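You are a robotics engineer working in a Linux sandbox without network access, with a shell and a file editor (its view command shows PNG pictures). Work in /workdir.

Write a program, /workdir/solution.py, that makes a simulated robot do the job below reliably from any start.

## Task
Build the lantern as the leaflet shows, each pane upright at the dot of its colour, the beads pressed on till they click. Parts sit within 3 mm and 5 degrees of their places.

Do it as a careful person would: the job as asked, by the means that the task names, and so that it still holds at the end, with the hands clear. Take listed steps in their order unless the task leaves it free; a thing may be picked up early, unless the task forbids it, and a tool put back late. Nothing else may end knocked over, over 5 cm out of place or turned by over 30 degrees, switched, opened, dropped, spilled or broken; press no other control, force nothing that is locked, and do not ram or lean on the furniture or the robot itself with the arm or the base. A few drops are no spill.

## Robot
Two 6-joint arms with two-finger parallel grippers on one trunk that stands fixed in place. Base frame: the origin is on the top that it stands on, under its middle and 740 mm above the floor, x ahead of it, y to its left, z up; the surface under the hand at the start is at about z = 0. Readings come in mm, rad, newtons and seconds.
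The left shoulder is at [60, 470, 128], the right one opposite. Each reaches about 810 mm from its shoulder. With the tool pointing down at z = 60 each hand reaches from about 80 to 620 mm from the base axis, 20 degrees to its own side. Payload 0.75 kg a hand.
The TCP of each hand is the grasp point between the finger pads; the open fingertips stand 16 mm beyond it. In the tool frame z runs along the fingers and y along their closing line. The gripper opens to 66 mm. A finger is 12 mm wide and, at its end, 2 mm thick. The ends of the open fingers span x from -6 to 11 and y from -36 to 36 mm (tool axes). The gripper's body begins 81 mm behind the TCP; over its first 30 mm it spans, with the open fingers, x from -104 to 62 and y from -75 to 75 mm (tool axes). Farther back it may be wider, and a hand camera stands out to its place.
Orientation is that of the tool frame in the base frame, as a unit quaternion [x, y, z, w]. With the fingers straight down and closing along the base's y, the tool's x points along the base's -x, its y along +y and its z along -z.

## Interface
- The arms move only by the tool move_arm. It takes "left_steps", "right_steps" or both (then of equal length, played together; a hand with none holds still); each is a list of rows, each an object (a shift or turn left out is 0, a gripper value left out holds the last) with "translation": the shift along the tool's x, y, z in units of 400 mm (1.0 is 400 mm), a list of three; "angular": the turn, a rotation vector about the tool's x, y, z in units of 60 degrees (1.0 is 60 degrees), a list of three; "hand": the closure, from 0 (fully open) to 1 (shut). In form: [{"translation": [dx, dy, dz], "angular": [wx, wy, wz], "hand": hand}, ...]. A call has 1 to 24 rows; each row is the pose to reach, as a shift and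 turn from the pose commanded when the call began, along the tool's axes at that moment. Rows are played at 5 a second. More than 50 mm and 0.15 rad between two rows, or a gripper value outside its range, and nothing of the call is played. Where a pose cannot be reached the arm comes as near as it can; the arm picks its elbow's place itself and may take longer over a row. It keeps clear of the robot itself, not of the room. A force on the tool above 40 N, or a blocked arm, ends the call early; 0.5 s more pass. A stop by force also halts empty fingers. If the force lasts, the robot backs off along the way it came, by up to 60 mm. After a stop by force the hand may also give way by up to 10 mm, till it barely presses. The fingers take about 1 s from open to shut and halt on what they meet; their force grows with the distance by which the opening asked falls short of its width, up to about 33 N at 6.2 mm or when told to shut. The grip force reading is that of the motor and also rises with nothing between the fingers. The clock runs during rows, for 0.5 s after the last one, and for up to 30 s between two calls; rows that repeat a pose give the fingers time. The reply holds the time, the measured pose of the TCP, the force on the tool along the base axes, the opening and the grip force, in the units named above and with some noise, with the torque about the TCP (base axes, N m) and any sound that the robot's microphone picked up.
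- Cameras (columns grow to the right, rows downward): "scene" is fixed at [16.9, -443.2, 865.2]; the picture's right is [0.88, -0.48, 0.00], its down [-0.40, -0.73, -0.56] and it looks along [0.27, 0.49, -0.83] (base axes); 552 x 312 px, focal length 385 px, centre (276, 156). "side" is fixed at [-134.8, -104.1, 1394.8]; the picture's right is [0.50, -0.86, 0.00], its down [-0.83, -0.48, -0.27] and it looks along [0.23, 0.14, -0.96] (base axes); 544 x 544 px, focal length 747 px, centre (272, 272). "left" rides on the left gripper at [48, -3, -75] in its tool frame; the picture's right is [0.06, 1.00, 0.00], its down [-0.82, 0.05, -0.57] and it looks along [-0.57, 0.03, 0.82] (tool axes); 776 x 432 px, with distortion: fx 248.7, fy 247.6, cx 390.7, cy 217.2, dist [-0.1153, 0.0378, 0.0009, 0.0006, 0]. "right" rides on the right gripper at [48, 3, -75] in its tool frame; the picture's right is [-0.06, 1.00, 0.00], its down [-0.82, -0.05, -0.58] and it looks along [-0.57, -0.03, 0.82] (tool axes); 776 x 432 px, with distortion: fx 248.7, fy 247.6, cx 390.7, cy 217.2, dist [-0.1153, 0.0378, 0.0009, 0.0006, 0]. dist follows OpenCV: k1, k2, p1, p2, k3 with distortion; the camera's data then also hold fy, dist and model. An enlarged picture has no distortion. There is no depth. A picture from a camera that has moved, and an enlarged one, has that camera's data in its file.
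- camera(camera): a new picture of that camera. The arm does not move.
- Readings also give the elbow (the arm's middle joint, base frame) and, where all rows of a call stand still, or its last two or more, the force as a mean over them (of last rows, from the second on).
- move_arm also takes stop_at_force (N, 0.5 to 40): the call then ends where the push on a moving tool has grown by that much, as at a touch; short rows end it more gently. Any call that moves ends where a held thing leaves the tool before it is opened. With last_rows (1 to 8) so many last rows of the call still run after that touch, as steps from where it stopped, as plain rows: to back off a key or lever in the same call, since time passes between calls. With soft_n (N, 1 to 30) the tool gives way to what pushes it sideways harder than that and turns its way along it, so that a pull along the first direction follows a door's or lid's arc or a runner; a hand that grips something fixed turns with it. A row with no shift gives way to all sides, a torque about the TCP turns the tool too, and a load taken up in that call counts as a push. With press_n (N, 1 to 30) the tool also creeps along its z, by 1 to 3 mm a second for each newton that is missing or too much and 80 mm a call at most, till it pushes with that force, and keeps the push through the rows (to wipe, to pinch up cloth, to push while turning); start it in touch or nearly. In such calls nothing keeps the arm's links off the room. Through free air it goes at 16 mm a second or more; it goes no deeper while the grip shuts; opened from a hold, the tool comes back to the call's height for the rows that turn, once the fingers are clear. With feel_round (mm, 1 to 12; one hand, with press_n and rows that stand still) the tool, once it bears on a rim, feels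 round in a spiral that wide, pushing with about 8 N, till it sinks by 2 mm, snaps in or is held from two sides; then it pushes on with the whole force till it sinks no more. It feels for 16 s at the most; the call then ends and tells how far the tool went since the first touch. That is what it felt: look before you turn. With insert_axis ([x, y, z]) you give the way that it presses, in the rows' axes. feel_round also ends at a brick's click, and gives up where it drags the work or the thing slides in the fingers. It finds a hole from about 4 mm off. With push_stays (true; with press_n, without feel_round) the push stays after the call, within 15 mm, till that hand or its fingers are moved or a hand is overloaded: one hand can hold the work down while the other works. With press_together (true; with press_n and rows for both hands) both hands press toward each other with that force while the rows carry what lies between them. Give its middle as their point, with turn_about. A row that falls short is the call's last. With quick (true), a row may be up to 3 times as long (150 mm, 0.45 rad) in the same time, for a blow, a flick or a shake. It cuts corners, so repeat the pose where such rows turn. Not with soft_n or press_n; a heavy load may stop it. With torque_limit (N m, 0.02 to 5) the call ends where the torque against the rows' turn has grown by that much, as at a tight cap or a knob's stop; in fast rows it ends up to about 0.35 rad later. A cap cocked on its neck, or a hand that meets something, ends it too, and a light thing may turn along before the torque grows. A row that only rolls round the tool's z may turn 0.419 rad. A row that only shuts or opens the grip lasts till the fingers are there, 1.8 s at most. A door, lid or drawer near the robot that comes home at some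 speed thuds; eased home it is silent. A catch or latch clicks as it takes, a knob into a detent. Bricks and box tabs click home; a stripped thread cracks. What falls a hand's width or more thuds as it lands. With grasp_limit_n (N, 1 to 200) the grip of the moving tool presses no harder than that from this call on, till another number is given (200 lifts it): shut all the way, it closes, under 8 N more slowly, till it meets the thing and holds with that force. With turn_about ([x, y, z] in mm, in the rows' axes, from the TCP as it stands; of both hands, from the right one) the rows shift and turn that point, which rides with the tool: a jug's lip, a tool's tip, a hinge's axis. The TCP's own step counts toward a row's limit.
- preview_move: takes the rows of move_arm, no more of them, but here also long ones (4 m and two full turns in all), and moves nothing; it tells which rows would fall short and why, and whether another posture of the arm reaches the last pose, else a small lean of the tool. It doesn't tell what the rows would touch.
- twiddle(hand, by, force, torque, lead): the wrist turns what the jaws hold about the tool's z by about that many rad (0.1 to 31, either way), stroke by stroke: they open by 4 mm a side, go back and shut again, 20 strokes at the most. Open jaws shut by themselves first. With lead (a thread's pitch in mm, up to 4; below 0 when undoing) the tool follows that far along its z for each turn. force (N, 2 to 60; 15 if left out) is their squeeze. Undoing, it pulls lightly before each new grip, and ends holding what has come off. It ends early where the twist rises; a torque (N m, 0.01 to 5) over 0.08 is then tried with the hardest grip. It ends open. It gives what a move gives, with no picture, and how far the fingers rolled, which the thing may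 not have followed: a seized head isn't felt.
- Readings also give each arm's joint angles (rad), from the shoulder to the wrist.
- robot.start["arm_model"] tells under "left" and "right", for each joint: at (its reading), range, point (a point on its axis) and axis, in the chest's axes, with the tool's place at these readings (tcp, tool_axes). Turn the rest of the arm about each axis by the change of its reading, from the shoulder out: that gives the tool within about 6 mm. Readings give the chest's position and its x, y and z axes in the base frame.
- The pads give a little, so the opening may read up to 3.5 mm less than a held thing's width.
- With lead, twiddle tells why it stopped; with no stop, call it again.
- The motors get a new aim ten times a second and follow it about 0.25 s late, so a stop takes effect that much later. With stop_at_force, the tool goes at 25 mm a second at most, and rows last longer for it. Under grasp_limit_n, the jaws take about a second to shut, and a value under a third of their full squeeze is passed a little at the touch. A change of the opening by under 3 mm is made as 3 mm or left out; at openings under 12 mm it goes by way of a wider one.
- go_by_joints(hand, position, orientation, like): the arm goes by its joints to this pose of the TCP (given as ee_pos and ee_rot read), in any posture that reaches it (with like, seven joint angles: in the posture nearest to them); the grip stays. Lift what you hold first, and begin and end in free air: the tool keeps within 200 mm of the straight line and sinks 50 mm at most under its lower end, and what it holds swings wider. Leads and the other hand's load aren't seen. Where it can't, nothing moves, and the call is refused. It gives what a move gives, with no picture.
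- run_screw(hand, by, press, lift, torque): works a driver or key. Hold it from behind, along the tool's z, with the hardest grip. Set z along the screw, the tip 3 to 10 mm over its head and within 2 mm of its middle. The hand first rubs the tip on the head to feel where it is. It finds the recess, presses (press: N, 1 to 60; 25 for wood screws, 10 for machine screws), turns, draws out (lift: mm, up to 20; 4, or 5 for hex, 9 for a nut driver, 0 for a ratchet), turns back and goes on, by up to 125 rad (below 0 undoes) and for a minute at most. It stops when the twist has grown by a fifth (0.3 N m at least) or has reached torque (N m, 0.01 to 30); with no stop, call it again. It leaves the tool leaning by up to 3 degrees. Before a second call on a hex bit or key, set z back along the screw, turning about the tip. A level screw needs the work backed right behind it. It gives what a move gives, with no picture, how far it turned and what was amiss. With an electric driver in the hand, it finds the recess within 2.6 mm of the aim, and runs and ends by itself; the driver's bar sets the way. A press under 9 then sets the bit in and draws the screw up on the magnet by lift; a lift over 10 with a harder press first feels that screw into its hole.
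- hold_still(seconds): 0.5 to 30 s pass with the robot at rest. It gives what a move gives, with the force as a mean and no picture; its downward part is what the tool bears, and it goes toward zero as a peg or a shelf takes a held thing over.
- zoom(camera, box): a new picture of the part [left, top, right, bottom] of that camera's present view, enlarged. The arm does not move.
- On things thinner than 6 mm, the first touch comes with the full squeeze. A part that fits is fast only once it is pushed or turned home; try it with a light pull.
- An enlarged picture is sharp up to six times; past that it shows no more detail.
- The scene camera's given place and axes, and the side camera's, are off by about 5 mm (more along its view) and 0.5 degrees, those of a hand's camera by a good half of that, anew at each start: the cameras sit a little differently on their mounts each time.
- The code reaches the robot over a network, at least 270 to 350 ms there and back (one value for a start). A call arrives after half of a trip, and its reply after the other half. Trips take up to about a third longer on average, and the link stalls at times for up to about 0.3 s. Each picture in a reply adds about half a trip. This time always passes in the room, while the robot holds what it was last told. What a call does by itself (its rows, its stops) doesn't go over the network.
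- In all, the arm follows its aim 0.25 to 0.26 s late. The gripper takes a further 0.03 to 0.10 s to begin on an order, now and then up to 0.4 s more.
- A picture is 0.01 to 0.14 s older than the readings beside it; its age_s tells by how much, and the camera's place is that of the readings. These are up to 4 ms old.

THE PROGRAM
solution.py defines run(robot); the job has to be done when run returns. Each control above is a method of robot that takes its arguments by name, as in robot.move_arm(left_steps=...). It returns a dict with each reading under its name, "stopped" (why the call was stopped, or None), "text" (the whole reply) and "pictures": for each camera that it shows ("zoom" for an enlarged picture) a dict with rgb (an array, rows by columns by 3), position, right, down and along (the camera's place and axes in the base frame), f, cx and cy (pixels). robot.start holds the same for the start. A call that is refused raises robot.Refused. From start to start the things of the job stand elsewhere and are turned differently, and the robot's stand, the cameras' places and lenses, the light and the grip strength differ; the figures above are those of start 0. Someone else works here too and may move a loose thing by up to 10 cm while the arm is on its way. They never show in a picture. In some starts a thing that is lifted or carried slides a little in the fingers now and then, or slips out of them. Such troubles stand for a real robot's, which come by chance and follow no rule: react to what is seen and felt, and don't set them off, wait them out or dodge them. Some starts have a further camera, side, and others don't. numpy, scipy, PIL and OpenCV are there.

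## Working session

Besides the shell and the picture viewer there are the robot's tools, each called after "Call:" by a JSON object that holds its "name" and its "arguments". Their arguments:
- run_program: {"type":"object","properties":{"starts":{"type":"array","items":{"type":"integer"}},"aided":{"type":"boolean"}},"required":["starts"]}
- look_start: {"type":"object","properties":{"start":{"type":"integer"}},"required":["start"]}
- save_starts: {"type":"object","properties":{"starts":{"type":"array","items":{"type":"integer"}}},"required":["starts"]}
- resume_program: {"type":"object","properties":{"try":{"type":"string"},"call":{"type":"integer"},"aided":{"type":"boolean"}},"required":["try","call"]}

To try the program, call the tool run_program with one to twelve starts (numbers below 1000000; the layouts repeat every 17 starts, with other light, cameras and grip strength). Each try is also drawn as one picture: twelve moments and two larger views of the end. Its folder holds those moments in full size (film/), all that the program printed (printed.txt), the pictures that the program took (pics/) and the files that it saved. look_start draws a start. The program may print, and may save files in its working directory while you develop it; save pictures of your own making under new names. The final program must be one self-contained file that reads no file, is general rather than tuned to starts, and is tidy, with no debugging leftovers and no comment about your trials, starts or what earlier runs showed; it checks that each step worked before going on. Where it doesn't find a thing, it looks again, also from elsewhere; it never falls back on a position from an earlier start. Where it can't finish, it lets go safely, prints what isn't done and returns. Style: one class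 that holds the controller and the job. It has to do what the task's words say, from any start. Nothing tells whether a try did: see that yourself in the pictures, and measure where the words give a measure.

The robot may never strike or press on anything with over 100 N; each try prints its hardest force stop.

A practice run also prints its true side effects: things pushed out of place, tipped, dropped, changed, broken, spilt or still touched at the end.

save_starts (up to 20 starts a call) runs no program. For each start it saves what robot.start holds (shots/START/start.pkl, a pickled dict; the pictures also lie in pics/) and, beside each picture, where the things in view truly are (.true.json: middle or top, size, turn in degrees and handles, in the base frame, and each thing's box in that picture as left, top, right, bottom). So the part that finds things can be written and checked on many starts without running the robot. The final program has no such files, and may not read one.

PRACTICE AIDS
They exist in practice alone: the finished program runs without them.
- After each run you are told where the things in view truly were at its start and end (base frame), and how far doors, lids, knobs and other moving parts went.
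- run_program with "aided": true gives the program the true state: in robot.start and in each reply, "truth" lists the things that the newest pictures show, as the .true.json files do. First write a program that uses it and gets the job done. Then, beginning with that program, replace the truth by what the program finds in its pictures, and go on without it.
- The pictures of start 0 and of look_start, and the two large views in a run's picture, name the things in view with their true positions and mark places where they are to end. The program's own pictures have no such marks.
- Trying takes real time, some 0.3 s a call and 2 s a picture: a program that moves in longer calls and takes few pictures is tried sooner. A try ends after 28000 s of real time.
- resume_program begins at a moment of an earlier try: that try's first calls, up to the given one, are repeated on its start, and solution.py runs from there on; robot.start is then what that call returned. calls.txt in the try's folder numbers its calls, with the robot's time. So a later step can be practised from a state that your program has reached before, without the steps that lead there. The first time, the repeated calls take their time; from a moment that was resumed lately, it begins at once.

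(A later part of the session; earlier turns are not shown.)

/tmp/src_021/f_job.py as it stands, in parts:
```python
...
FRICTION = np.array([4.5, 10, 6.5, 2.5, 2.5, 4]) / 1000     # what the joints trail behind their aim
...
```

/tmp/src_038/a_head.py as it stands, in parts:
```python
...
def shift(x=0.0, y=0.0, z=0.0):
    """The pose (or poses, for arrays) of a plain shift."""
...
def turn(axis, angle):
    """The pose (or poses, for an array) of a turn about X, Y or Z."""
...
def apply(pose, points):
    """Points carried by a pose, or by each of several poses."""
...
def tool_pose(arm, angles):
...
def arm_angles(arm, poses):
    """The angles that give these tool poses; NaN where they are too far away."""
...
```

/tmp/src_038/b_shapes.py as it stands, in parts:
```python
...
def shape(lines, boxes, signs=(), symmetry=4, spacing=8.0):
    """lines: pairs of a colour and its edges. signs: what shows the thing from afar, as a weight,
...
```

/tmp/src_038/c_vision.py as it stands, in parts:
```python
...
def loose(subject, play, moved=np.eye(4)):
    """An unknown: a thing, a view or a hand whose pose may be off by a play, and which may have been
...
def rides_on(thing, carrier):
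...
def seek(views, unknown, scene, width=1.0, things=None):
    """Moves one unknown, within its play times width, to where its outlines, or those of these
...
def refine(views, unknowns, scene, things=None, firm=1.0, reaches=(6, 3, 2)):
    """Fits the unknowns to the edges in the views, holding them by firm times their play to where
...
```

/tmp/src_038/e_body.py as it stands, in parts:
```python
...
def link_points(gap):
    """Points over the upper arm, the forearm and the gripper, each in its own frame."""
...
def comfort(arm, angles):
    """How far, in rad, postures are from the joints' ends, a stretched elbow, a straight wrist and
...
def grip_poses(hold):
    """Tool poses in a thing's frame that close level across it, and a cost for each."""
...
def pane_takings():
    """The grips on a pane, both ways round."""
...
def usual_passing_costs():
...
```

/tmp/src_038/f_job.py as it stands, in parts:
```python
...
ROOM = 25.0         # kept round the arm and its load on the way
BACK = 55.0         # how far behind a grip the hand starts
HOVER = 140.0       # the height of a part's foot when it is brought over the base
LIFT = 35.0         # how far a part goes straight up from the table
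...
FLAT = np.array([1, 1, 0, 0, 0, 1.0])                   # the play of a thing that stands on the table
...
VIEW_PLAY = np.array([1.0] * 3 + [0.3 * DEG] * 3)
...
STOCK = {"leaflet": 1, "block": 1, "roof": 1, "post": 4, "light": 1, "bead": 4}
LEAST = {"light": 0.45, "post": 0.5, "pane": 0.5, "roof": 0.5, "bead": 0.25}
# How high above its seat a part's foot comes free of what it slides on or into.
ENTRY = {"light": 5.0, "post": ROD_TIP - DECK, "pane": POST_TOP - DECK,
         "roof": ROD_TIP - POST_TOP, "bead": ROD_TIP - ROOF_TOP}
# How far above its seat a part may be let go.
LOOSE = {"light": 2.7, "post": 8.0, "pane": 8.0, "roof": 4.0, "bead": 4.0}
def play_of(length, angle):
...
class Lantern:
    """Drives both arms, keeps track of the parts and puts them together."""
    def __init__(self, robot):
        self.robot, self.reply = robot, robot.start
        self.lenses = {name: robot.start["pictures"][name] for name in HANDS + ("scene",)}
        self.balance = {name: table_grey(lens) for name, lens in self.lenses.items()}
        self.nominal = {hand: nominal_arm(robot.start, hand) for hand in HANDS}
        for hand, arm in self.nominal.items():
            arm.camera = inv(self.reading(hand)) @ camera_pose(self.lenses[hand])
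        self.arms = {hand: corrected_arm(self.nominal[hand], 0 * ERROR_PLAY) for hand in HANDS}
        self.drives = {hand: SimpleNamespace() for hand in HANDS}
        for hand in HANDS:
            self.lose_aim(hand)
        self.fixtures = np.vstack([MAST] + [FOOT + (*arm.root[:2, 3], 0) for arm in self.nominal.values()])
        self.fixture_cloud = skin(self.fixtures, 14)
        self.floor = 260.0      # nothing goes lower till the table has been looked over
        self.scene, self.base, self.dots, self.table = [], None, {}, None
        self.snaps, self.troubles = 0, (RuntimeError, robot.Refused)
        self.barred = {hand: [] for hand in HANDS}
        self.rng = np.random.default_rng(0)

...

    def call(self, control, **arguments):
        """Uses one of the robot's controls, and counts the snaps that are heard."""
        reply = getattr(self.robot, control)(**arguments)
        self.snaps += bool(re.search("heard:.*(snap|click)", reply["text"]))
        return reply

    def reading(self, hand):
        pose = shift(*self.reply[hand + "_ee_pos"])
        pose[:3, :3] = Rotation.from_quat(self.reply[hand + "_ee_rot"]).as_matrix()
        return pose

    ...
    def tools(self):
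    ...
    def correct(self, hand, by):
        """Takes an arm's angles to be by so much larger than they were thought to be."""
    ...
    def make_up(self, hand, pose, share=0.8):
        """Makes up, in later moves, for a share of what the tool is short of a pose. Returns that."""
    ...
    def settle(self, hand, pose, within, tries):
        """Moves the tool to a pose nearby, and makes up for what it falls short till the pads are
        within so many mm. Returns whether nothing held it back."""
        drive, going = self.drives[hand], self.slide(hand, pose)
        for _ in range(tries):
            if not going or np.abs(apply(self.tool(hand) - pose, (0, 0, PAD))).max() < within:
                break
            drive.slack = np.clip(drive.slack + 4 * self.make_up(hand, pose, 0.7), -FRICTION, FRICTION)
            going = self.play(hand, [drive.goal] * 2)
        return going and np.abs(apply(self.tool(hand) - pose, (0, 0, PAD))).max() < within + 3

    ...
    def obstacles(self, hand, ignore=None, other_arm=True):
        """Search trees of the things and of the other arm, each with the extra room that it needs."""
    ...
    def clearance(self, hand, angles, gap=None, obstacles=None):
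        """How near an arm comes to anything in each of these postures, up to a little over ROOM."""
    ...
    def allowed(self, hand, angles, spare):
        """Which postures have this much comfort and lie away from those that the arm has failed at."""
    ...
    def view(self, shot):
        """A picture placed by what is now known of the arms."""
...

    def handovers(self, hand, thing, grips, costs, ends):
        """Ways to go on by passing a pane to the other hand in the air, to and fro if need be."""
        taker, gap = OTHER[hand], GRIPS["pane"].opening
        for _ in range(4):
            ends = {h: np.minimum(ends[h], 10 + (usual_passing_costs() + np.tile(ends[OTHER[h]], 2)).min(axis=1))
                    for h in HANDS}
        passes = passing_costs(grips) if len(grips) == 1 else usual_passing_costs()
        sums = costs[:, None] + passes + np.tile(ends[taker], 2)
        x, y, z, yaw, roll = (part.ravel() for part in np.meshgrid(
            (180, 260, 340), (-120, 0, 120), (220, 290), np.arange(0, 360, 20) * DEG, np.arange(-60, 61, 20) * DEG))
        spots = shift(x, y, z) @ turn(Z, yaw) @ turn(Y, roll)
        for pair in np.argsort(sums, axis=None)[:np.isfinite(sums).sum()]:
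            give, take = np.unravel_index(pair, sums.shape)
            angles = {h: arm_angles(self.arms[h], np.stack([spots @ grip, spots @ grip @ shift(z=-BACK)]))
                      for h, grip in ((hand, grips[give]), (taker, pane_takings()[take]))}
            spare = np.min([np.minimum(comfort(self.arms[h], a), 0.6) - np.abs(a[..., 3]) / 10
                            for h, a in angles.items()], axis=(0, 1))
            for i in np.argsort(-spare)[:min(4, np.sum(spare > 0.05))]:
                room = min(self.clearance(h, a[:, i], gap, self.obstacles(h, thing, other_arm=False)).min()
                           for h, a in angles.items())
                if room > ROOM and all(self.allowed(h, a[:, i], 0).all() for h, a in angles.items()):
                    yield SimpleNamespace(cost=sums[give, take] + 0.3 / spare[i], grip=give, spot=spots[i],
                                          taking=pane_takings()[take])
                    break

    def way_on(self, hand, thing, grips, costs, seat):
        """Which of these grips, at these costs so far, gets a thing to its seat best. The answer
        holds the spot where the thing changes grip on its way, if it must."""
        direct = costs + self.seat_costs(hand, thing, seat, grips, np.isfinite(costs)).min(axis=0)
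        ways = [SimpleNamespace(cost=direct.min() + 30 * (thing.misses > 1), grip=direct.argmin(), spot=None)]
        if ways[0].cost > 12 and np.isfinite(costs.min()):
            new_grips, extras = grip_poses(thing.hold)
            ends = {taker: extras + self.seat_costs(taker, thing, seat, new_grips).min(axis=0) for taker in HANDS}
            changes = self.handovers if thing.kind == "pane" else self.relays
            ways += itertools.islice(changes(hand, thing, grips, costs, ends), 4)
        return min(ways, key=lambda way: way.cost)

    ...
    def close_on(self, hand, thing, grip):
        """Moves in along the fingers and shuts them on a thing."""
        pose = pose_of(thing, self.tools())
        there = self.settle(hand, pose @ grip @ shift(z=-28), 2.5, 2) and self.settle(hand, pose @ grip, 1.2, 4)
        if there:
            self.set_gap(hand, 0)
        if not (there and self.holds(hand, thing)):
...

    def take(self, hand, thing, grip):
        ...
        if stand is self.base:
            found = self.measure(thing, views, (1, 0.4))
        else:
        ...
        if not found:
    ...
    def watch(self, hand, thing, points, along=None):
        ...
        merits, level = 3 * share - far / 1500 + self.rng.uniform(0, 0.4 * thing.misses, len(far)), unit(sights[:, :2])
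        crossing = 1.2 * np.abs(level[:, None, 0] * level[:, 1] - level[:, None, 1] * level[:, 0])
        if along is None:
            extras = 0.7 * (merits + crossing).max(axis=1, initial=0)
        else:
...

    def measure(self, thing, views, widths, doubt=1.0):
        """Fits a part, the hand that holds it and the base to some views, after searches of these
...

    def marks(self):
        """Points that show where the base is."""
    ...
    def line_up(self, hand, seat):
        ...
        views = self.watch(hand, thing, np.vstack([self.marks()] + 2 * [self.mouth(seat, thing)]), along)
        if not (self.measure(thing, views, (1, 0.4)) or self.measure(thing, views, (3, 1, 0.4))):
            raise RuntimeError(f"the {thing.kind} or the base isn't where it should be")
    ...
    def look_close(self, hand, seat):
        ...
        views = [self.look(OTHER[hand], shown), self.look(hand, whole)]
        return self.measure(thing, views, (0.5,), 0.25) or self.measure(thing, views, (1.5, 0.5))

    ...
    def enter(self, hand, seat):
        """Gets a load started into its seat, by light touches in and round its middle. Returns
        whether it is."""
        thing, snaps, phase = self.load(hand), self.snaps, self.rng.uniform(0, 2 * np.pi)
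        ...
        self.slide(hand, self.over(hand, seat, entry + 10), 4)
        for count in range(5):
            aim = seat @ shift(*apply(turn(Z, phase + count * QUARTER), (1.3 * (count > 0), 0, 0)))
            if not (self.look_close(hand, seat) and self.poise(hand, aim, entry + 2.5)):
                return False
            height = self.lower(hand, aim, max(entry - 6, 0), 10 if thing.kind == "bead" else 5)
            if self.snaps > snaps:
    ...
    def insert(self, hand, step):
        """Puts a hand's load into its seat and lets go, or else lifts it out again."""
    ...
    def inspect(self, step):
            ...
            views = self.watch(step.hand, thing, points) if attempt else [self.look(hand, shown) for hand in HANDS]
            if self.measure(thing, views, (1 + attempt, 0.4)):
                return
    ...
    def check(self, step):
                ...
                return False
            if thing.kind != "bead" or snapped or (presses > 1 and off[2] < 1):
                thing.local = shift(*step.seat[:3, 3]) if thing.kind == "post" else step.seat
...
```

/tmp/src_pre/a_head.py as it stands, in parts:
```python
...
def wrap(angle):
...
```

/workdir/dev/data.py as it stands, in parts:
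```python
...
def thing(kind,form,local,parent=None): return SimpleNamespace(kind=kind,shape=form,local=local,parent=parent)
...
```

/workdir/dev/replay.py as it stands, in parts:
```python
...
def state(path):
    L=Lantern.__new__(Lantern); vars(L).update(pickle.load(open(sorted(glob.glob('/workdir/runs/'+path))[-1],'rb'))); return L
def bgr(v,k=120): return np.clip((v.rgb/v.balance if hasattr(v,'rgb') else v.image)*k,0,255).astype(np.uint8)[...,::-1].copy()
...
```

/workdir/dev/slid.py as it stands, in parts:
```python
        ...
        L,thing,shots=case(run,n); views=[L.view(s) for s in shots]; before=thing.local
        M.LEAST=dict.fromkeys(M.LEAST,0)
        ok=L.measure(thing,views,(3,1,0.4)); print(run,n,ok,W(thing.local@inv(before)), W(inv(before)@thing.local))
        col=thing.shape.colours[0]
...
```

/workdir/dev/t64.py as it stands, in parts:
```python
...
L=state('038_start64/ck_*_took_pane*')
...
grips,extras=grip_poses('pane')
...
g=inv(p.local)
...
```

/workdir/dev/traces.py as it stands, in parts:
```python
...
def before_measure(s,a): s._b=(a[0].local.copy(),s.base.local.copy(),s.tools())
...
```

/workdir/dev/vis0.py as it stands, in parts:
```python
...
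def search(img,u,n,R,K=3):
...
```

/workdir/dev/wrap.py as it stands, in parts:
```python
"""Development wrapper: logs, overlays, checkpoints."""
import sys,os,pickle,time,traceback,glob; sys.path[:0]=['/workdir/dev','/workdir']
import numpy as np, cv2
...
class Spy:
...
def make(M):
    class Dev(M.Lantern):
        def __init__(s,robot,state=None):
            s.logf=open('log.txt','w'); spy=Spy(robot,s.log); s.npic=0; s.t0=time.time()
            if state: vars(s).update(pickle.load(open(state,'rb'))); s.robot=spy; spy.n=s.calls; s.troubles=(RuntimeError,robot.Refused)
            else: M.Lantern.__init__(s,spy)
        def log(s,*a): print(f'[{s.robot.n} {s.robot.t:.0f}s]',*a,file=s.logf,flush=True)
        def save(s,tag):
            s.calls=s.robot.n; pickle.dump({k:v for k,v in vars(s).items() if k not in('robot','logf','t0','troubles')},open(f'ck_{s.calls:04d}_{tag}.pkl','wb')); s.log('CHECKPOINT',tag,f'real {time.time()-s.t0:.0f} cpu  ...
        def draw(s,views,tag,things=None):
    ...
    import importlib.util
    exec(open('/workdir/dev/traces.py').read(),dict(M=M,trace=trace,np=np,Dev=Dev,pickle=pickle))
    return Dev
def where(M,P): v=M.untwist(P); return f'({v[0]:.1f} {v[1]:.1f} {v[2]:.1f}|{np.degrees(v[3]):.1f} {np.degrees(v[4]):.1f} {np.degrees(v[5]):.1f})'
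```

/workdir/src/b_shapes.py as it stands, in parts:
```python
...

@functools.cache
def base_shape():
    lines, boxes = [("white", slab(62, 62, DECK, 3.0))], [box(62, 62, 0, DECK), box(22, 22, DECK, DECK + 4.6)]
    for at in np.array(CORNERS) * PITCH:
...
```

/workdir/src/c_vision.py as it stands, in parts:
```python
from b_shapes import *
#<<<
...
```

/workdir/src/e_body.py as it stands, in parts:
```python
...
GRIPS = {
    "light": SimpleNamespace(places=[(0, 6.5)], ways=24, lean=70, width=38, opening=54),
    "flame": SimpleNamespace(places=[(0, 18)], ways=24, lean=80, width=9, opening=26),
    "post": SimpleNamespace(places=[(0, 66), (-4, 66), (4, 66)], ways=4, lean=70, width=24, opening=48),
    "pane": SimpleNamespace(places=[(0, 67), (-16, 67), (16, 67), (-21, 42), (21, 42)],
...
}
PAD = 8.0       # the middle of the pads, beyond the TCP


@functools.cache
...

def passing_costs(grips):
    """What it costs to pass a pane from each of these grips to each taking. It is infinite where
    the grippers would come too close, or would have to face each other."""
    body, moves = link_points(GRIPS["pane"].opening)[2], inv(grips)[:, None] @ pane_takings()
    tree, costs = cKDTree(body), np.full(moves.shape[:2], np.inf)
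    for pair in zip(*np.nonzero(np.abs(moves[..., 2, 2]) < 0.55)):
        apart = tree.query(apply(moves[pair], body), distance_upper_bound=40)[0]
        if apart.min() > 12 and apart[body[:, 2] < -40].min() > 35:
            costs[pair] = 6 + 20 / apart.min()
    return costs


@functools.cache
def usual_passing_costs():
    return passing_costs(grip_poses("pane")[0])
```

View /workdir/m1.png

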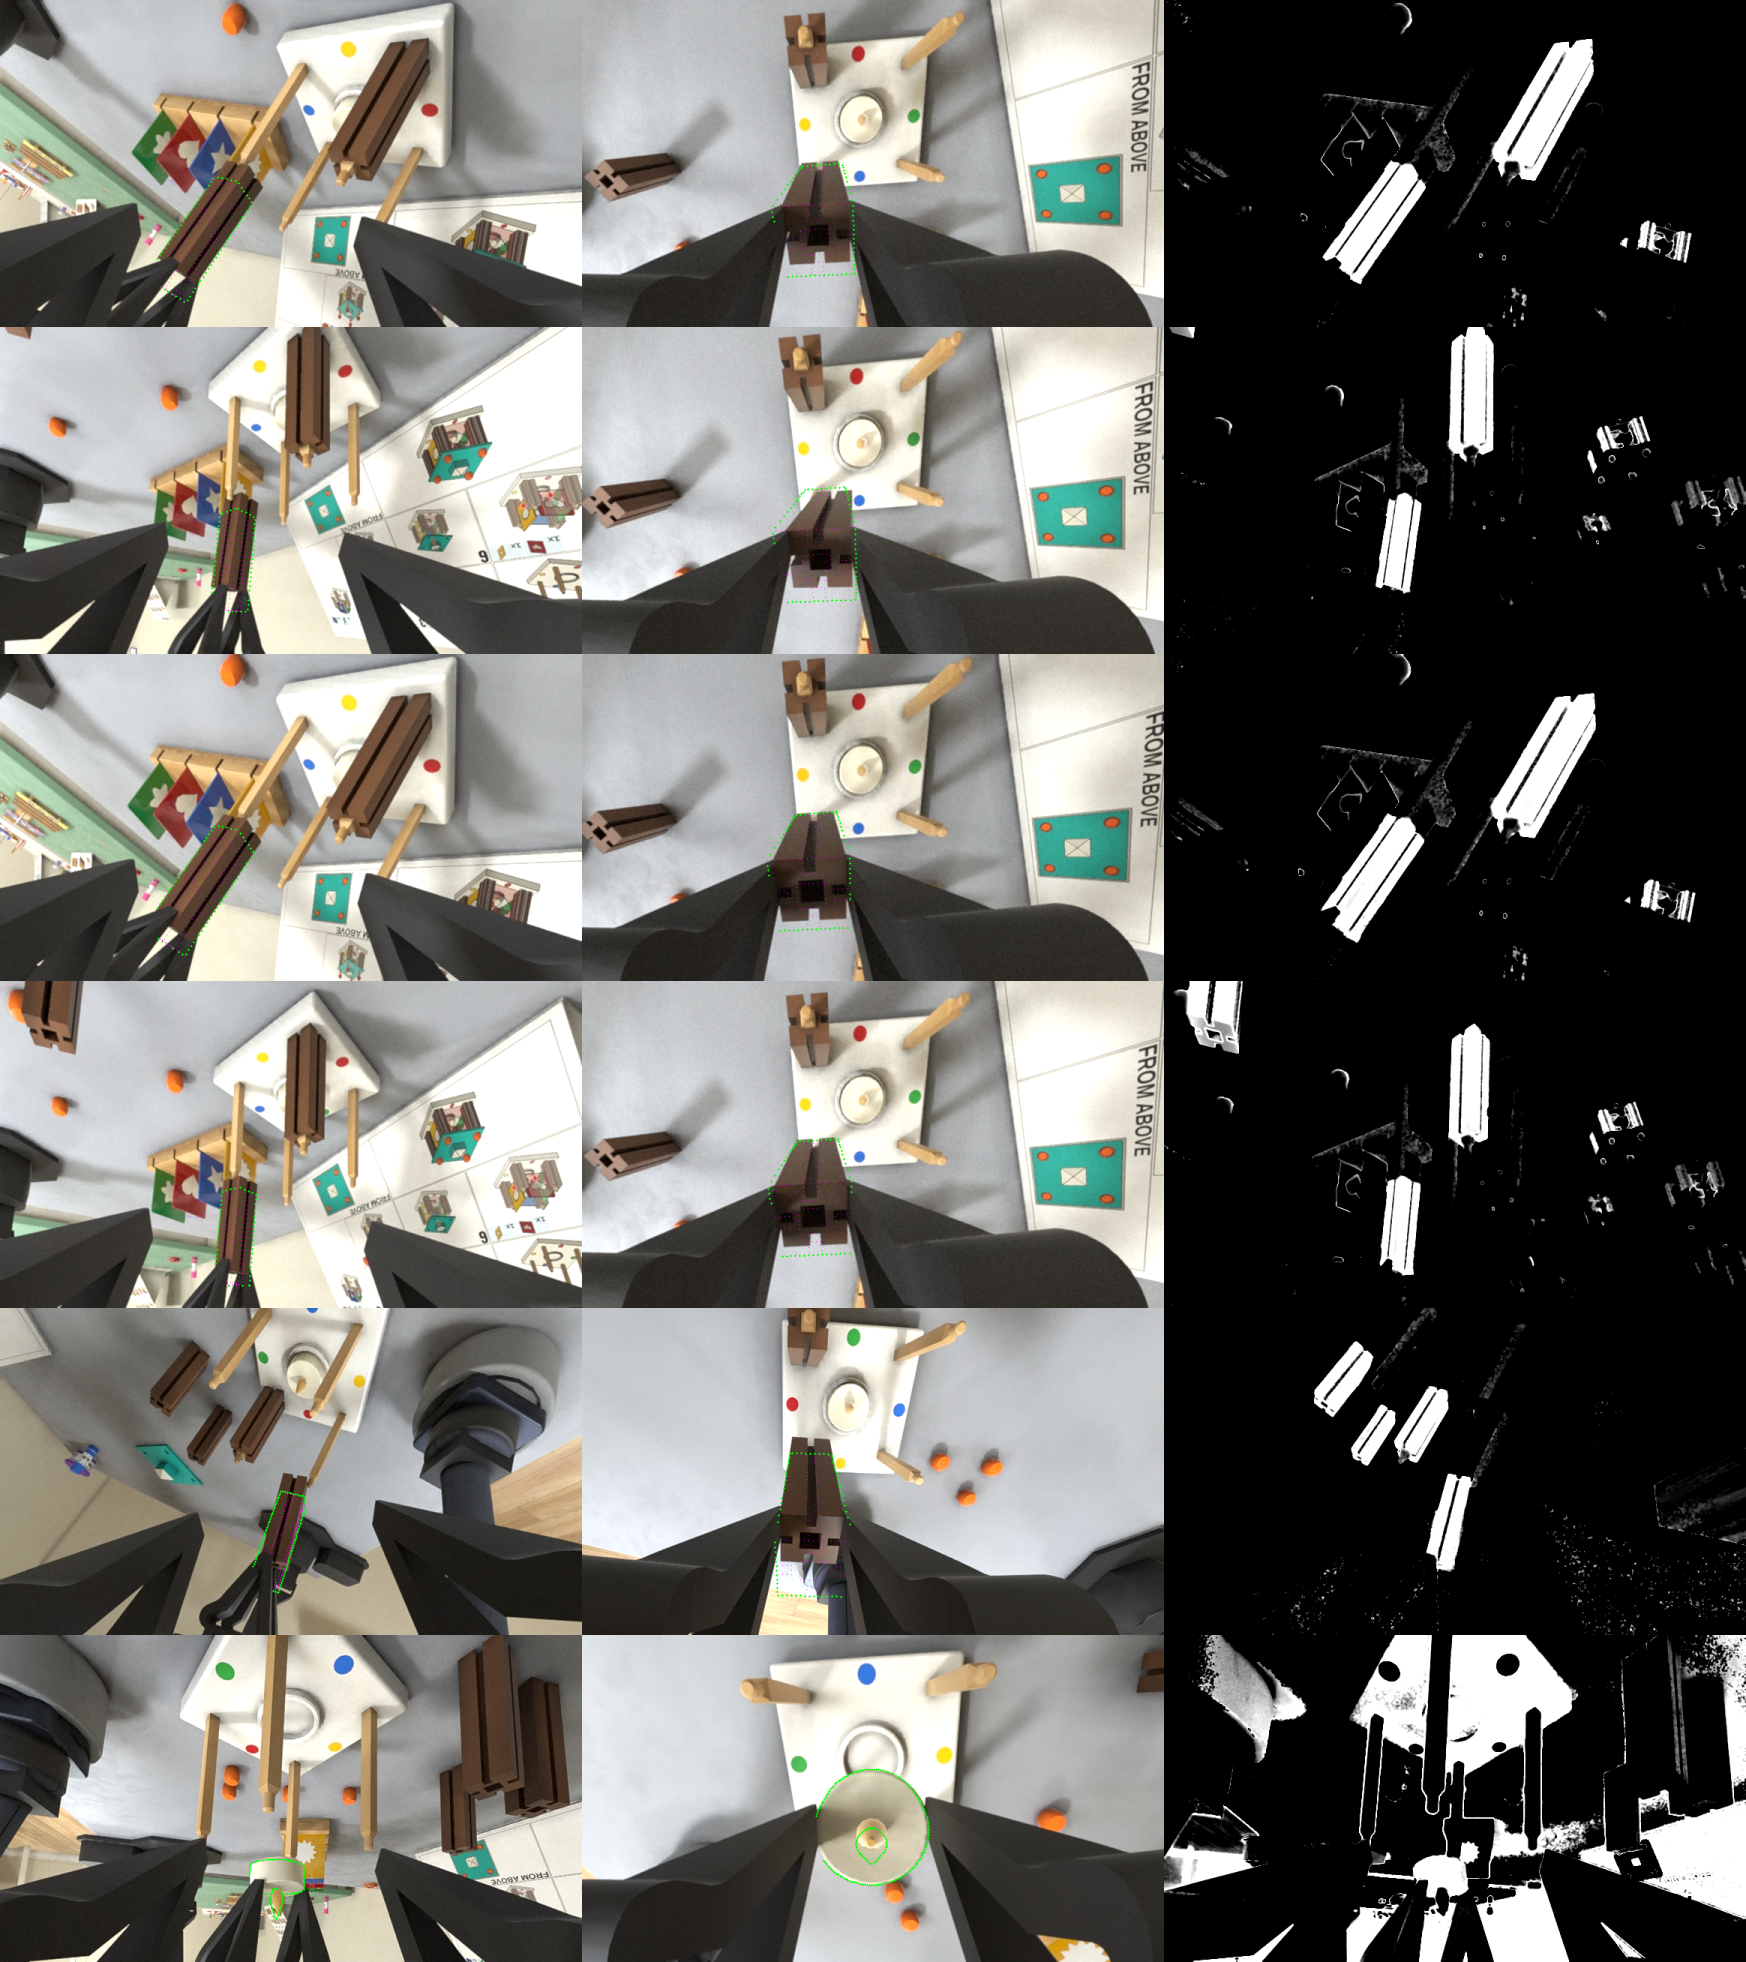

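```bash
cd /workdir && cat > dev/stat_slide.py <<'EOF'
import re,glob,sys,collections,numpy as np
res=collections.defaultdict(list)
for f in sorted(sum([glob.glob(f'/workdir/runs/{p}*/log.txt') for p in sys.argv[1:]],[])):
    held=False
    for l in open(f):
        m=re.search(r'CHECKPOINT took_(\w+)',l)
        if m: kind=m.group(1); held=True
        if 'insert True' in l: held=False
        m=re.search(r'\[(\d+) .*measure (True|False) part \((\S+) (\S+) (\S+)\|(\S+) (\S+) (\S+)\).* S(\d+)',l)
        if m and held:
            v=np.array(m.groups()[2:8],float); s=int(m.group(9)); res[kind].append(s)
            if np.linalg.norm(v[:3])>4.5 or np.linalg.norm(v[3:])>4 or m.group(2)=='False': print(f.split('/')[-2],m.group(1),kind,m.group(2),v,s)
for k,r in res.items(): print(k,len(r),np.percentile(r,[1,5,10,25,50,75]))
EOF
python3 dev/stat_slide.py 031 032 038 | grep -v "False \[.*0\. .*\]" ; python3 dev/stat_slide.py 031 032 038 | grep False | awk '{print $1,$2,$3}' | uniq | tr '\n' ';'; cat dev/traces.py
```

```text
031_start19 500 pane True [ 0.8  0.5 -4.6 -0.3 -2.4 -0.1] 82
031_start21 421 pane True [ 3.2  1.4 -7.2  0.4 -0.6  0. ] 92
031_start21 484 pane True [ 2.1  2.  -5.9  0.2 -1.2  0.2] 88
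031_start21 585 pane True [ 2.   1.1 -6.3 -0.1 -0.2  0. ] 80
031_start28 484 roof True [ 0.2  0.7  5.6 -0.3  1.6  0.2] 91
032_start24 102 light True [-0.3  1.2  6.3 -0.7  1.  -0. ] 80
032_start24 141 post True [-4.3  1.   2.5  0.4  3.3  0.5] 90
032_start24 393 post True [0.1 1.4 1.3 0.3 4.5 0.1] 73
032_start24 668 roof True [ 0.2  0.3 -0.5 -0.8 -4.3 -0. ] 88
032_start37 309 post True [-0.6  0.4  5.   0.8  0.8  0.3] 59
032_start37 321 post True [-1.9 -0.3  4.6 -0.4  0.5  0.2] 80
032_start37 716 roof True [-2.5  0.4  5.2  0.4  3.6  0.2] 89
038_start52 879 roof True [-2.9 -1.4  3.5  0.2  2.4  0.3] 89
038_start56 188 post True [-2.5  1.1  0.3  1.9  6.4 -0.9] 54
038_start56 245 post True [-3.3 -0.6  8.  -0.1  2.6  0.2] 54
038_start56 674 pane True [ 4.1  0.5 -2.3 -1.1  1.1 -0.8] 67
038_start58 582 roof True [ 1.6  0.3  0.2 -0.6 -4.2 -0.2] 92
038_start63 588 pane True [ 3.9  0.2 -5.   0.1 -0.3 -0. ] 86
light 144 [36.86 55.15 60.3  73.   79.   87.  ]
post 382 [29.24 49.1  58.   71.   83.   89.  ]
pane 383 [44.64 52.   58.   66.5  77.   87.  ]
roof 77 [67.76 75.8  79.   85.   87.   89.  ]
bead 349 [29.48 34.4  37.   44.   52.   63.  ]
031_start17 326 post;031_start17 377 post;031_start22 332 pane;031_start22 490 pane;032_start27 245 post;032_start27 498 pane;032_start34 425 pane;032_start34 474 pane;032_start37 321 post;038_start52 318 post;038_start52 342 post;038_start52 381 post;038_start52 407 post;038_start54 99 light;038_start54 130 light;038_start54 143 light;038_start56 191 post;038_start56 200 post;038_start56 245 post;038_start56 609 pane;038_start56 632 pane;038_start58 219 post;038_start61 371 pane;038_start66 281 post;from wrap import where
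W=lambda P:where(M,P)
def spy(name):
    f=getattr(M,name); f=getattr(f,'orig',f)
    def g(*a,**k): r=f(*a,**k); setattr(M,'last_'+name,r); return r
    g.orig=f; setattr(M,name,g); import c_vision; hasattr(c_vision,name) and setattr(c_vision,name,g)
for n in('seek','refine','solve_errors'): spy(n)
shares=lambda s:' '.join(f'{t.kind[:2]}{int(100*M.last_refine[id(t)][0])}/{M.last_refine[id(t)][1]}' for t in s.scene if M.last_refine[id(t)][1])
trace('find_base',lambda s,a,r:W(r.local))
trace('calibrate',lambda s,a,r:f'{r} {W(s.base.local)} {s.dots} {M.last_solve_errors[2] if r else 0}')
trace('find',lambda s,a,r:a[0]+' '+' '.join(f'{t.likeness:.2f}@{t.local[0,3]:.0f},{t.local[1,3]:.0f}' for t in r))
trace('find_panes',lambda s,a,r:' '.join(f'{t.colour}:{t.likeness:.2f}' for t in s.scene if t.parent is a[0]))
trace('survey',lambda s,a,r:s.save('survey'))
trace('locate',lambda s,a,r:(s.draw(a[1],'locate_'+a[0].kind),f'{a[0].kind} {r} gain {M.last_seek:.2f} {shares(s)} {W(a[0].local)}')[1])
trace('settle',lambda s,a,r:None if r else f'{r} {a[0]} miss {(s.tool(a[0])-a[1])[:3,3]} lead {np.round(s.drives[a[0]].lead*1000)}')
trace('route',lambda s,a,r:None if len(r)<4 else f'{a[0]} {len(r)} legs')
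trace('travel',lambda s,a,r:None)
def note(s,hand,seat,tag,foot=None):
    if hand is None: return s.log('  ',tag)
    P=s.load(hand).local if s.load(hand) else M.shift(*foot)@M.inv(M.shift(*-seat[:3,3])@seat); pose=seat if foot is not None else s.over(hand,seat,0)
    P=M.inv(pose@P)@s.tool(hand)@P; s.log('  ',tag,W(P),'F',*np.round(s.reply[hand+'_wrist_force']).astype(int))
Dev.note=note
trace('choose',lambda s,a,r:f'{r[0].kind} {r[1]} at {W(M.pose_of(r[0]))} tilt {np.degrees(np.arccos(-r[2][2,2])):.0f}')
trace('close_on',lambda s,a,r:f'gap {s.gap(a[0])} force {s.reply[a[0]+"_gripper_force"]} {W(a[1].local)}')
def before_measure(s,a): s._b=(a[0].local.copy(),s.base.local.copy(),s.tools())
wr=lambda s,t:(s.tool(t.parent)-s._b[2][t.parent])[:3,3].round(1) if t.parent in M.HANDS else ''
trace('measure',lambda s,a,r:(s.draw(a[1],'measure_'+a[0].kind),f'{r} part {W(a[0].local@M.inv(s._b[0]))} base {W(M.inv(s._b[1])@s.base.local)} wr {wr(s,a[0])} S{int(100*M.last_refine[id(a[0])][0])} {shares(s)} {[round(float(np.degrees(p.local[1,0])),1) for p in s.scene if p.seated and p.kind=="post"]}')[1],before_measure)
trace('take',lambda s,a,r:s.save('took_'+a[1].kind))
trace('line_up',lambda s,a,r:(setattr(s,'lined',(a[0],r)),s.save('lined'),delattr(s,'lined'))[1])
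trace('do',lambda s,a,r:s.save('fit_'+a[0].kind))
trace('check',lambda s,a,r:r)
trace('press_top',lambda s,a,r:'')
trace('enter',lambda s,a,r:r)
trace('clear',lambda s,a,r:None)
trace('hand_over',lambda s,a,r:s.save('handed'))
trace('set_down',lambda s,a,r:s.save('set'))
trace('follow_base',lambda s,a,r:W(s.base.local))
trace('take_stock',lambda s,a,r:(s.draw(a[0],'stock') if not r or s.floor==0 else 0,r)[1])
trace('insert',lambda s,a,r:a[1].thing is not None)
trace('advance',lambda s,a,r:None)
trace('recover',lambda s,a,r:s.save('recovered'),lambda s,a:s.save('trouble'))
trace('find_fallen',lambda s,a,r:f'{r} '+' '.join(f'{t.likeness:.2f}@{W(t.local)}' for t in s.scene[len(s.scene)-r:]))
trace('try_out',lambda s,a,r:f'{r.likeness:.2f} {W(r.local)}' if abs(r.local[2,2])<.5 else None)
```

```bash
cd /workdir && for k in light bead; do echo $k; for f in runs/03[128]_*/log.txt; do awk -v k=$k '$0~"locate "k" True"{n=split($0,a,/[(|]/); split(a[2],b," "); z=b[3]} $0~"took_"k{f=1} f&&/measure True/{split($0,a,/[(|]/); split(a[2],b," "); printf "%s/%s ", z, b[3]; f=0; if(k=="bead") exit}' $f; done; echo; done; grep -h "close_on" -B1 runs/038*/log.txt | grep -A1 "locate light" | grep close_on | cut -d' ' -f4-12 | head -20
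```

```text
light
1.8/1.1 2.3/0.0 2.4/0.7 1.8/0.2 1.8/0.6 1.4/2.3 1.9/0.5 0.0/-0.8 1.5/0.8 1.4/1.8 1.8/1.5 2.0/2.3 1.3/6.3 2.0/1.7 2.0/-0.9 2.3/0.1 2.2/0.8 1.8/0.9 1.6/1.7 2.1/-0.4 2.3/0.1 1.6/1.2 1.6/1.3 1.5/3.1 2.2/1.3 1.7/1.2 2.0/0.4 1.8/-0.0 1.8/-0.5 1.5/-2.3 2.1/0.6 1.6/2.2 
bead
-0.5/1.3 -1.3/-1.3 -1.0/0.2 -1.2/2.2 -0.6/0.5 -1.3/0.1 -0.8/-0.5 -1.3/0.3 -1.7/2.3 0.3/1.3 -1.1/0.6 -1.4/-1.3 -1.1/-0.5 -1.0/0.2 -0.4/0.9 -1.3/1.1 -1.1/1.5 0.5/-0.6 -0.9/0.6 0.4/0.7 -0.5/-0.9 -0.7/-0.8 -0.6/0.4 -1.1/2.2 -1.3/0.8 
gap 35.6 force 29.2 (1.4 0.0 19.5|-155.8 -90.1 0.1)
gap 35.6 force 28.8 (3.0 0.0 21.7|-109.5 -142.1 1.0)
gap 35.3 force 32.5 (-1.4 0.0 25.0|-179.8 0.5 -0.6)
gap 35.6 force 31.0 (-3.5 0.0 23.0|170.9 45.6 14.8)
gap 35.5 force 32.4 (1.0 0.0 21.3|143.0 -108.8 -0.1)
gap 35.7 force 32.5 (-0.1 0.0 22.0|68.5 -166.4 -0.8)
gap 35.5 force 34.1 (1.4 0.0 22.4|165.9 -69.0 -0.3)
gap 35.5 force 32.8 (0.5 0.0 22.7|-166.2 -68.7 0.2)
gap 35.6 force 33.1 (0.1 0.0 20.5|-46.7 173.6 -0.2)
gap 35.6 force 32.8 (1.2 0.0 22.4|104.7 -136.4 -8.6)
gap 35.6 force 32.9 (0.5 0.0 21.9|46.3 -173.8 -0.1)
gap 35.6 force 30.2 (-0.6 0.0 22.6|-108.8 -143.3 -0.4)
gap 5.5 force 33.0 (-23.4 0.0 25.3|-111.5 85.4 -52.3)
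gap 35.6 force 29.6 (0.9 0.0 21.7|-155.7 90.0 0.1)
gap 35.4 force 33.6 (0.8 0.0 22.3|173.6 -46.5 -0.2)
```

```bash
cd /workdir && cat > dev/patch.py <<'EOF'
def patch(name,pairs):
    p=f'/workdir/src/{name}.py'; s=open(p).read()
    for a,b in pairs:
        if isinstance(a,tuple):
            assert s.count(a[0])==1,(name,a); i=s.index(a[0]); s=s[:i]+b+s[s.index(a[1],i):]; continue
        assert s.count(a)==1,(name,s.count(a),a)
        s=s.replace(a,b)
    open(p,'w').write(s)
EOF
cat > /tmp/p2.py <<'PEOF'
import sys; sys.path.insert(0,'/workdir/dev')
from patch import patch
patch('b_shapes',[('box(22, 22, DECK, DECK + 4.6)','box(22, 22, DECK, DECK + 2.5)')])
patch('e_body',[
('places=[(0, 6.5)]','places=[(0, 4.5)]'),
('places=[(0, 66), (-4, 66), (4, 66)]','places=[(0, 60), (-4, 60), (4, 60)]'),
(('def passing_costs(grips):','@functools.cache\ndef usual'),'''def passing_costs(grips):
    """What it costs to pass a pane from each of these grips to each taking. It is infinite where
    the grippers would come too close, or would have to face each other. A single grip is one that
    is made already, and needs less to spare."""
    body, moves = link_points(GRIPS["pane"].opening)[2], inv(grips)[:, None] @ pane_takings()
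    tree, costs, margin = cKDTree(body), np.full(moves.shape[:2], np.inf), 1.0 if len(grips) > 1 else 0.85
    for pair in zip(*np.nonzero(margin * np.abs(moves[..., 2, 2]) < 0.55)):
        apart = tree.query(apply(moves[pair], body), distance_upper_bound=40)[0]
        if apart.min() > 12 * margin and apart[body[:, 2] < -40].min() > 35 * margin:
            costs[pair] = 6 + 20 / apart.min()
    return costs


'''),
('''    return passing_costs(grip_poses("pane")[0])
''','''    return passing_costs(grip_poses("pane")[0])


@functools.cache
def passing_spots():
    """Poses in the air where a pane may change hands."""
    x, y, z, yaw, roll = map(np.ravel, np.meshgrid((180, 260, 340), (-120, 0, 120), (220, 290),
                                                   np.arange(0, 360, 20) * DEG, np.arange(-60, 61, 20) * DEG))
    return shift(x, y, z) @ turn(Z, yaw) @ turn(Y, roll)


def grip_angles(arm, poses, grip):
    """An arm's angles at a grip on a thing in these poses, and where it starts from behind that."""
    return arm_angles(arm, np.stack([poses @ grip, poses @ grip @ shift(z=-BACK)]))


def passing_ease(arm, grip):
    """How easily an arm holds a pane by this grip at each of the passing spots."""
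    angles = grip_angles(arm, passing_spots(), grip)
    return np.min(np.minimum(comfort(arm, angles), 0.6) - np.abs(np.nan_to_num(angles[..., 3])) / 10, axis=0)
'''),
('''PAD = 8.0       # the middle of the pads, beyond the TCP
''','''PAD = 8.0       # the middle of the pads, beyond the TCP
BACK = 55.0     # how far behind a grip the hand starts
'''),
])
patch('f_job',[
('''BACK = 55.0         # how far behind a grip the hand starts
''',''),
('''LEAST = {''','''# The share of a part's outline that must be found for the part to count as seen.
LEAST = {'''),
('''# How high above its seat a part's foot''','''# The widths of the searches that are made for a part at each degree of doubt about where it is.
SEARCHES = {0.25: (0.5,), 1: (1, 0.4), 5: (3, 1, 0.4)}
# How high above its seat a part's foot'''),
('''self.scene, self.base, self.dots, self.table = [], None, {}, None
''','''self.scene, self.base, self.dots, self.table, self.eases = [], None, {}, None, {}
'''),
(('    def call(self','    def reading('),'''    def call(self, control, **arguments):
        """Uses one of the robot's controls, and counts the beads that are heard to snap on or pop off."""
        reply = getattr(self.robot, control)(**arguments)
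        heard = " ".join(re.findall("heard:.*", reply["text"]))
        self.snaps += len(re.findall("snap|click", heard)) - heard.count("pop")
        return reply

'''),
('''self.make_up(hand, pose, 0.7), -FRICTION, FRICTION)''','''self.make_up(hand, pose, 0.7 * fade) * fade, -FRICTION, FRICTION)'''),
('''        for _ in range(tries):
            if not going or''','''        for fade in 0.8 ** np.arange(tries):
            if not going or'''),
('''self.settle(hand, pose @ grip @ shift(z=-28), 2.5, 2) and self.settle(hand, pose @ grip, 1.2, 4)''','''self.settle(hand, pose @ grip @ shift(z=-28), 2.5, 4) and self.settle(hand, pose @ grip, 1.2, 6)'''),
(('    def handovers(','    def way_on('),'''    def handovers(self, hand, thing, grips, costs, ends):
        """Ways to go on by passing a pane to the other hand in the air, to and fro if need be."""
        taker, gap, spots, takings = OTHER[hand], GRIPS["pane"].opening, passing_spots(), pane_takings()
        self.eases = self.eases or {h: np.array([passing_ease(self.arms[h], t) for t in takings]) for h in HANDS}
        meet = {h: (self.eases[h][:len(takings) // 2] > 0.1) @ (self.eases[OTHER[h]] > 0.1).T for h in HANDS}
        later = {h: np.where(meet[h], 10 + usual_passing_costs(), np.inf) for h in HANDS}
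        for _ in range(4):
            ends = {h: np.minimum(ends[h], (later[h] + np.tile(ends[OTHER[h]], 2)).min(axis=1)) for h in HANDS}
        if len(grips) == 1:
            passes, eases = passing_costs(grips), [passing_ease(self.arms[hand], grips[0])]
        else:
            passes, eases = later[hand] - 10, self.eases[hand]
        sums = costs[:, None] + passes + np.tile(ends[taker], 2)
        for pair in np.argsort(sums, axis=None)[:np.isfinite(sums).sum()]:
            give, take = np.unravel_index(pair, sums.shape)
            ease = np.minimum(eases[give], self.eases[taker][take])
            for i in np.argsort(-ease)[:min(6, np.sum(ease > 0.04))]:
                angles = {h: grip_angles(self.arms[h], spots[i], grip)
                          for h, grip in ((hand, grips[give]), (taker, takings[take]))}
                room = min(self.clearance(h, a, gap, self.obstacles(h, thing, other_arm=False)).min()
                           for h, a in angles.items())
                if room > ROOM and all(self.allowed(h, a, 0).all() for h, a in angles.items()):
                    cost = sums[give, take] + 0.3 / ease[i]
                    yield SimpleNamespace(cost=cost, grip=give, spot=spots[i], taking=takings[take])
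                    break

'''),
('''found = self.measure(thing, views, (1, 0.4))''','''found = self.measure(thing, views, (1, 5))'''),
('''        crossing = 1.2 * np.abs(level[:, None, 0] * level[:, 1] - level[:, None, 1] * level[:, 0])
''','''        crossing = 1.2 * np.abs(level[:, None, 0] * level[:, 1] - level[:, None, 1] * level[:, 0])
        crossing -= sights @ sights.T > np.cos(12 * DEG)
'''),
(('    def measure(self','    def marks('),'''    def fit_part(self, thing, views, doubt):
        """Fits a part, the hand that holds it and the base to some views. The more doubt, the farther
        the part may be from where it was put or gripped. Changes nothing, but returns the share of
        the part's outline that was found, the poses of all things and what the arm's angles are off."""
        hand, scene, before = thing.parent, self.scene, [t.local for t in self.scene]
        views = [SimpleNamespace(**{**vars(view), "tools": dict(view.tools)}) for view in views]
        own = [view for view in views if view.camera == hand]
        base, part, wrists = loose(self.base, FLAT * play_of(2, 1.5)), loose(thing, play_of(2, 1.5) * doubt), []
        eyes = [loose(view, VIEW_PLAY) for view in views if view.camera != hand]
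        if own:
            arm = self.arms[hand]
            angles = arm_angles(arm, own[0].tools[hand])
            usual, now = tool_pose(arm, np.array([angles + arm.usual - arm.offsets, angles])) @ shift(z=-WRIST)
            wrists = [loose(hand, play_of(1, 0.5), inv(usual) @ now)]
            play = np.r_[2.5, 1, 2.5, np.array([1.5, 3, 1.5]) * DEG * (0.3 if thing.kind == "bead" else 1)]
            part = loose(thing, play * np.minimum(doubt, (5, 1, 5, 1, 5, 1)), thing.local @ inv(thing.gripped))
        for width in SEARCHES[doubt]:
            seek(views, base, scene, width)
            for eye in eyes:
                seek([eye.subject], eye, scene, width, [self.base])
            for wrist in wrists:
                seek(own, part, scene, width / doubt)
                seek(views, wrist, scene, width, [self.base, thing])
            seek(views, part, scene, width / doubt)
        posts = [loose(t, np.eye(6)[5] * 2 * DEG, shift(*-t.local[:3, 3]) @ t.local)
                 for t in scene if t.seated and t.kind == "post" and t is not thing]
        shares = refine(views, [part, base] + eyes + wrists + posts, scene, firm=0.25)
        built = np.array([shares[id(t)] for t in scene if rides_on(t, self.base)])
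        found = SimpleNamespace(share=shares[id(thing)][0] * (built[:, 0] @ built[:, 1] > 0.4 * built[:, 1].sum()),
                                poses=[t.local for t in scene], doubt=doubt,
                                off=arm_angles(arm, own[0].tools[hand]) - angles if own else None)
        for other, local in zip(scene, before):
            other.local = local
        return found

    def measure(self, thing, views, doubts):
        """Finds a part and the base in some views, with growing doubt till the part is seen well.
        Returns whether they were found."""
        best, least = None, LEAST[thing.kind]
        for doubt in doubts:
            found = self.fit_part(thing, views, doubt)
            if found.share > (best.share + 0.12 if best else least):
                best = found
            if best and best.share > least + 0.2:
                break
        if not best:
            return False
        for other, local in zip(self.scene, best.poses):
            other.local = local
        if best.off is not None:
            self.correct(thing.parent, best.off)
            thing.gripped = thing.local if best.doubt >= 1 else thing.gripped
        return True

'''),
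('''        if not (self.measure(thing, views, (1, 0.4)) or self.measure(thing, views, (3, 1, 0.4))):''','''        if not self.measure(thing, views, (1, 5)):'''),
('''        return self.measure(thing, views, (0.5,), 0.25) or self.measure(thing, views, (1.5, 0.5))''','''        return self.measure(thing, views, (0.25, 1, 5))'''),
('''self.measure(thing, views, (1 + attempt, 0.4)):''','''self.measure(thing, views, (1, 5) if attempt else (1,)):'''),
('''        """Gets a load started into its seat, by light touches in and round its middle. Returns
        whether it is."""''','''        """Gets a load started into its seat, by light touches along a spiral from its middle. Returns
        whether it is."""'''),
('''        for count in range(5):
            aim = seat @ shift(*apply(turn(Z, phase + count * QUARTER), (1.3 * (count > 0), 0, 0)))''',
'''        for count in range(7):
            aim = seat @ shift(*apply(turn(Z, phase + 2.4 * count), (0.27 * count, 0, 0)))'''),
('''10 if thing.kind == "bead" else 5)''','''TOUCH[thing.kind])'''),
('''# How far above its seat a part may be let go.''','''# How hard, in N, a part may be pushed before it has entered its seat.
TOUCH = {"light": 0, "post": 5, "pane": 5, "roof": 5, "bead": 10}
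# How far above its seat a part may be let go.'''),
('''            if thing.kind != "bead" or snapped or (presses > 1 and off[2] < 1):''','''            if thing.kind != "bead" or (snapped and presses) or (off[2] < 0.8 and (snapped or presses > 1)):'''),
])
PEOF
python3 /tmp/p2.py && python3 - <<'EOF'
p='/workdir/dev/traces.py'; s=open(p).read()
s=s.replace("def g(*a,**k): r=f(*a,**k); setattr(M,'last_'+name,r); return r","def g(*a,**k): r=f(*a,**k); setattr(M,'last_'+name,r); setattr(M,'args_'+name,a); return r")
s=s.replace("def before_measure(s,a): s._b=","def fitted(s,a,r): s._f.append(f'{r.doubt}:{int(100*r.share)}'); M.fits.append((r,M.args_refine[0],M.last_refine))\ntrace('fit_part',fitted)\ndef chosen(s,a):\n    r,v,M.last_refine=next((f for f in M.fits if f[0].poses[0] is s.scene[0].local),M.fits[0]); return v\ndef before_measure(s,a): s._f=[]; M.fits=[]; s._b=")
s=s.replace("(s.draw(a[1],'measure_'+a[0].kind),f'{r} part","(s.draw(chosen(s,a),'measure_'+a[0].kind),f'{r} part").replace(" S{int(100*M.last_refine[id(a[0])][0])} "," S{int(100*M.last_refine[id(a[0])][0])} {\"/\".join(s._f) if len(s._f)>1 else \"\"} ")
open(p,'w').write(s)
p='/workdir/dev/replay.py'; s=open(p).read()
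s=s.replace("L=Lantern.__new__(Lantern); vars(L)","L=Lantern.__new__(Lantern); L.eases={}; vars(L)"); open(p,'w').write(s)
p='/workdir/dev/wrap.py'; s=open(p).read()
s=s.replace("if state: vars(s)","if state: s.eases={}; vars(s)").replace("not in('robot','logf','t0','troubles')}","not in('robot','logf','t0','troubles','eases')}"); open(p,'w').write(s)
EOF
cd dev && sed -i 's/        M.LEAST=dict.fromkeys(M.LEAST,0)/        print([round(L.fit_part(thing,views,d).share,2) for d in (0.25,1,5)])/; s/L.measure(thing,views,(3,1,0.4))/L.measure(thing,views,(1,5))/' slid.py && python3 slid.py && python3 t64.py | tail -7
```

```text
[np.float64(0.39), np.float64(0.35), np.float64(0.64)]
038_start52 318 True (-4.5 -0.2 17.0|-0.3 4.2 0.2) (4.5 -0.1 -17.2|-0.3 -4.2 -0.3)
[np.float64(0.11), np.float64(0.27), np.float64(0.45)]
038_start52 342 False (0.0 0.0 -0.0|-0.0 -0.0 -0.0) (-0.0 0.0 0.0|-0.0 -0.0 0.0)
[np.float64(0.15), np.float64(0.38), np.float64(0.63)]
038_start52 381 True (-2.0 -0.1 12.6|-0.0 4.4 0.1) (6.3 0.1 -12.4|-0.0 -4.4 -0.1)
[np.float64(0.41), np.float64(0.46), np.float64(0.68)]
038_start52 407 True (-2.3 -0.2 13.1|-0.0 4.4 -0.1) (6.2 0.2 -13.0|-0.1 -4.4 0.0)
[np.float64(0.14), np.float64(0.25), np.float64(0.93)]
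038_start56 200 True (-1.9 -0.9 20.5|-0.6 10.3 0.2) (14.1 -0.6 -19.6|-0.7 -10.3 0.0)
[np.float64(0.32), np.float64(0.46), np.float64(0.77)]
038_start54 143 True (2.6 -1.2 2.5|0.2 -13.4 -0.4) (-2.9 -0.2 -1.8|-6.6 11.6 0.4)
47 0.98 0.6 0.6
90 0.99 0.7 0.7
105 0.98 0.6 0.6
106 1.0 0.5 0.6
131 0.18 0.5 1.7
132 0.0 0.5 9.5
[inf inf inf inf inf inf inf inf inf inf]
```

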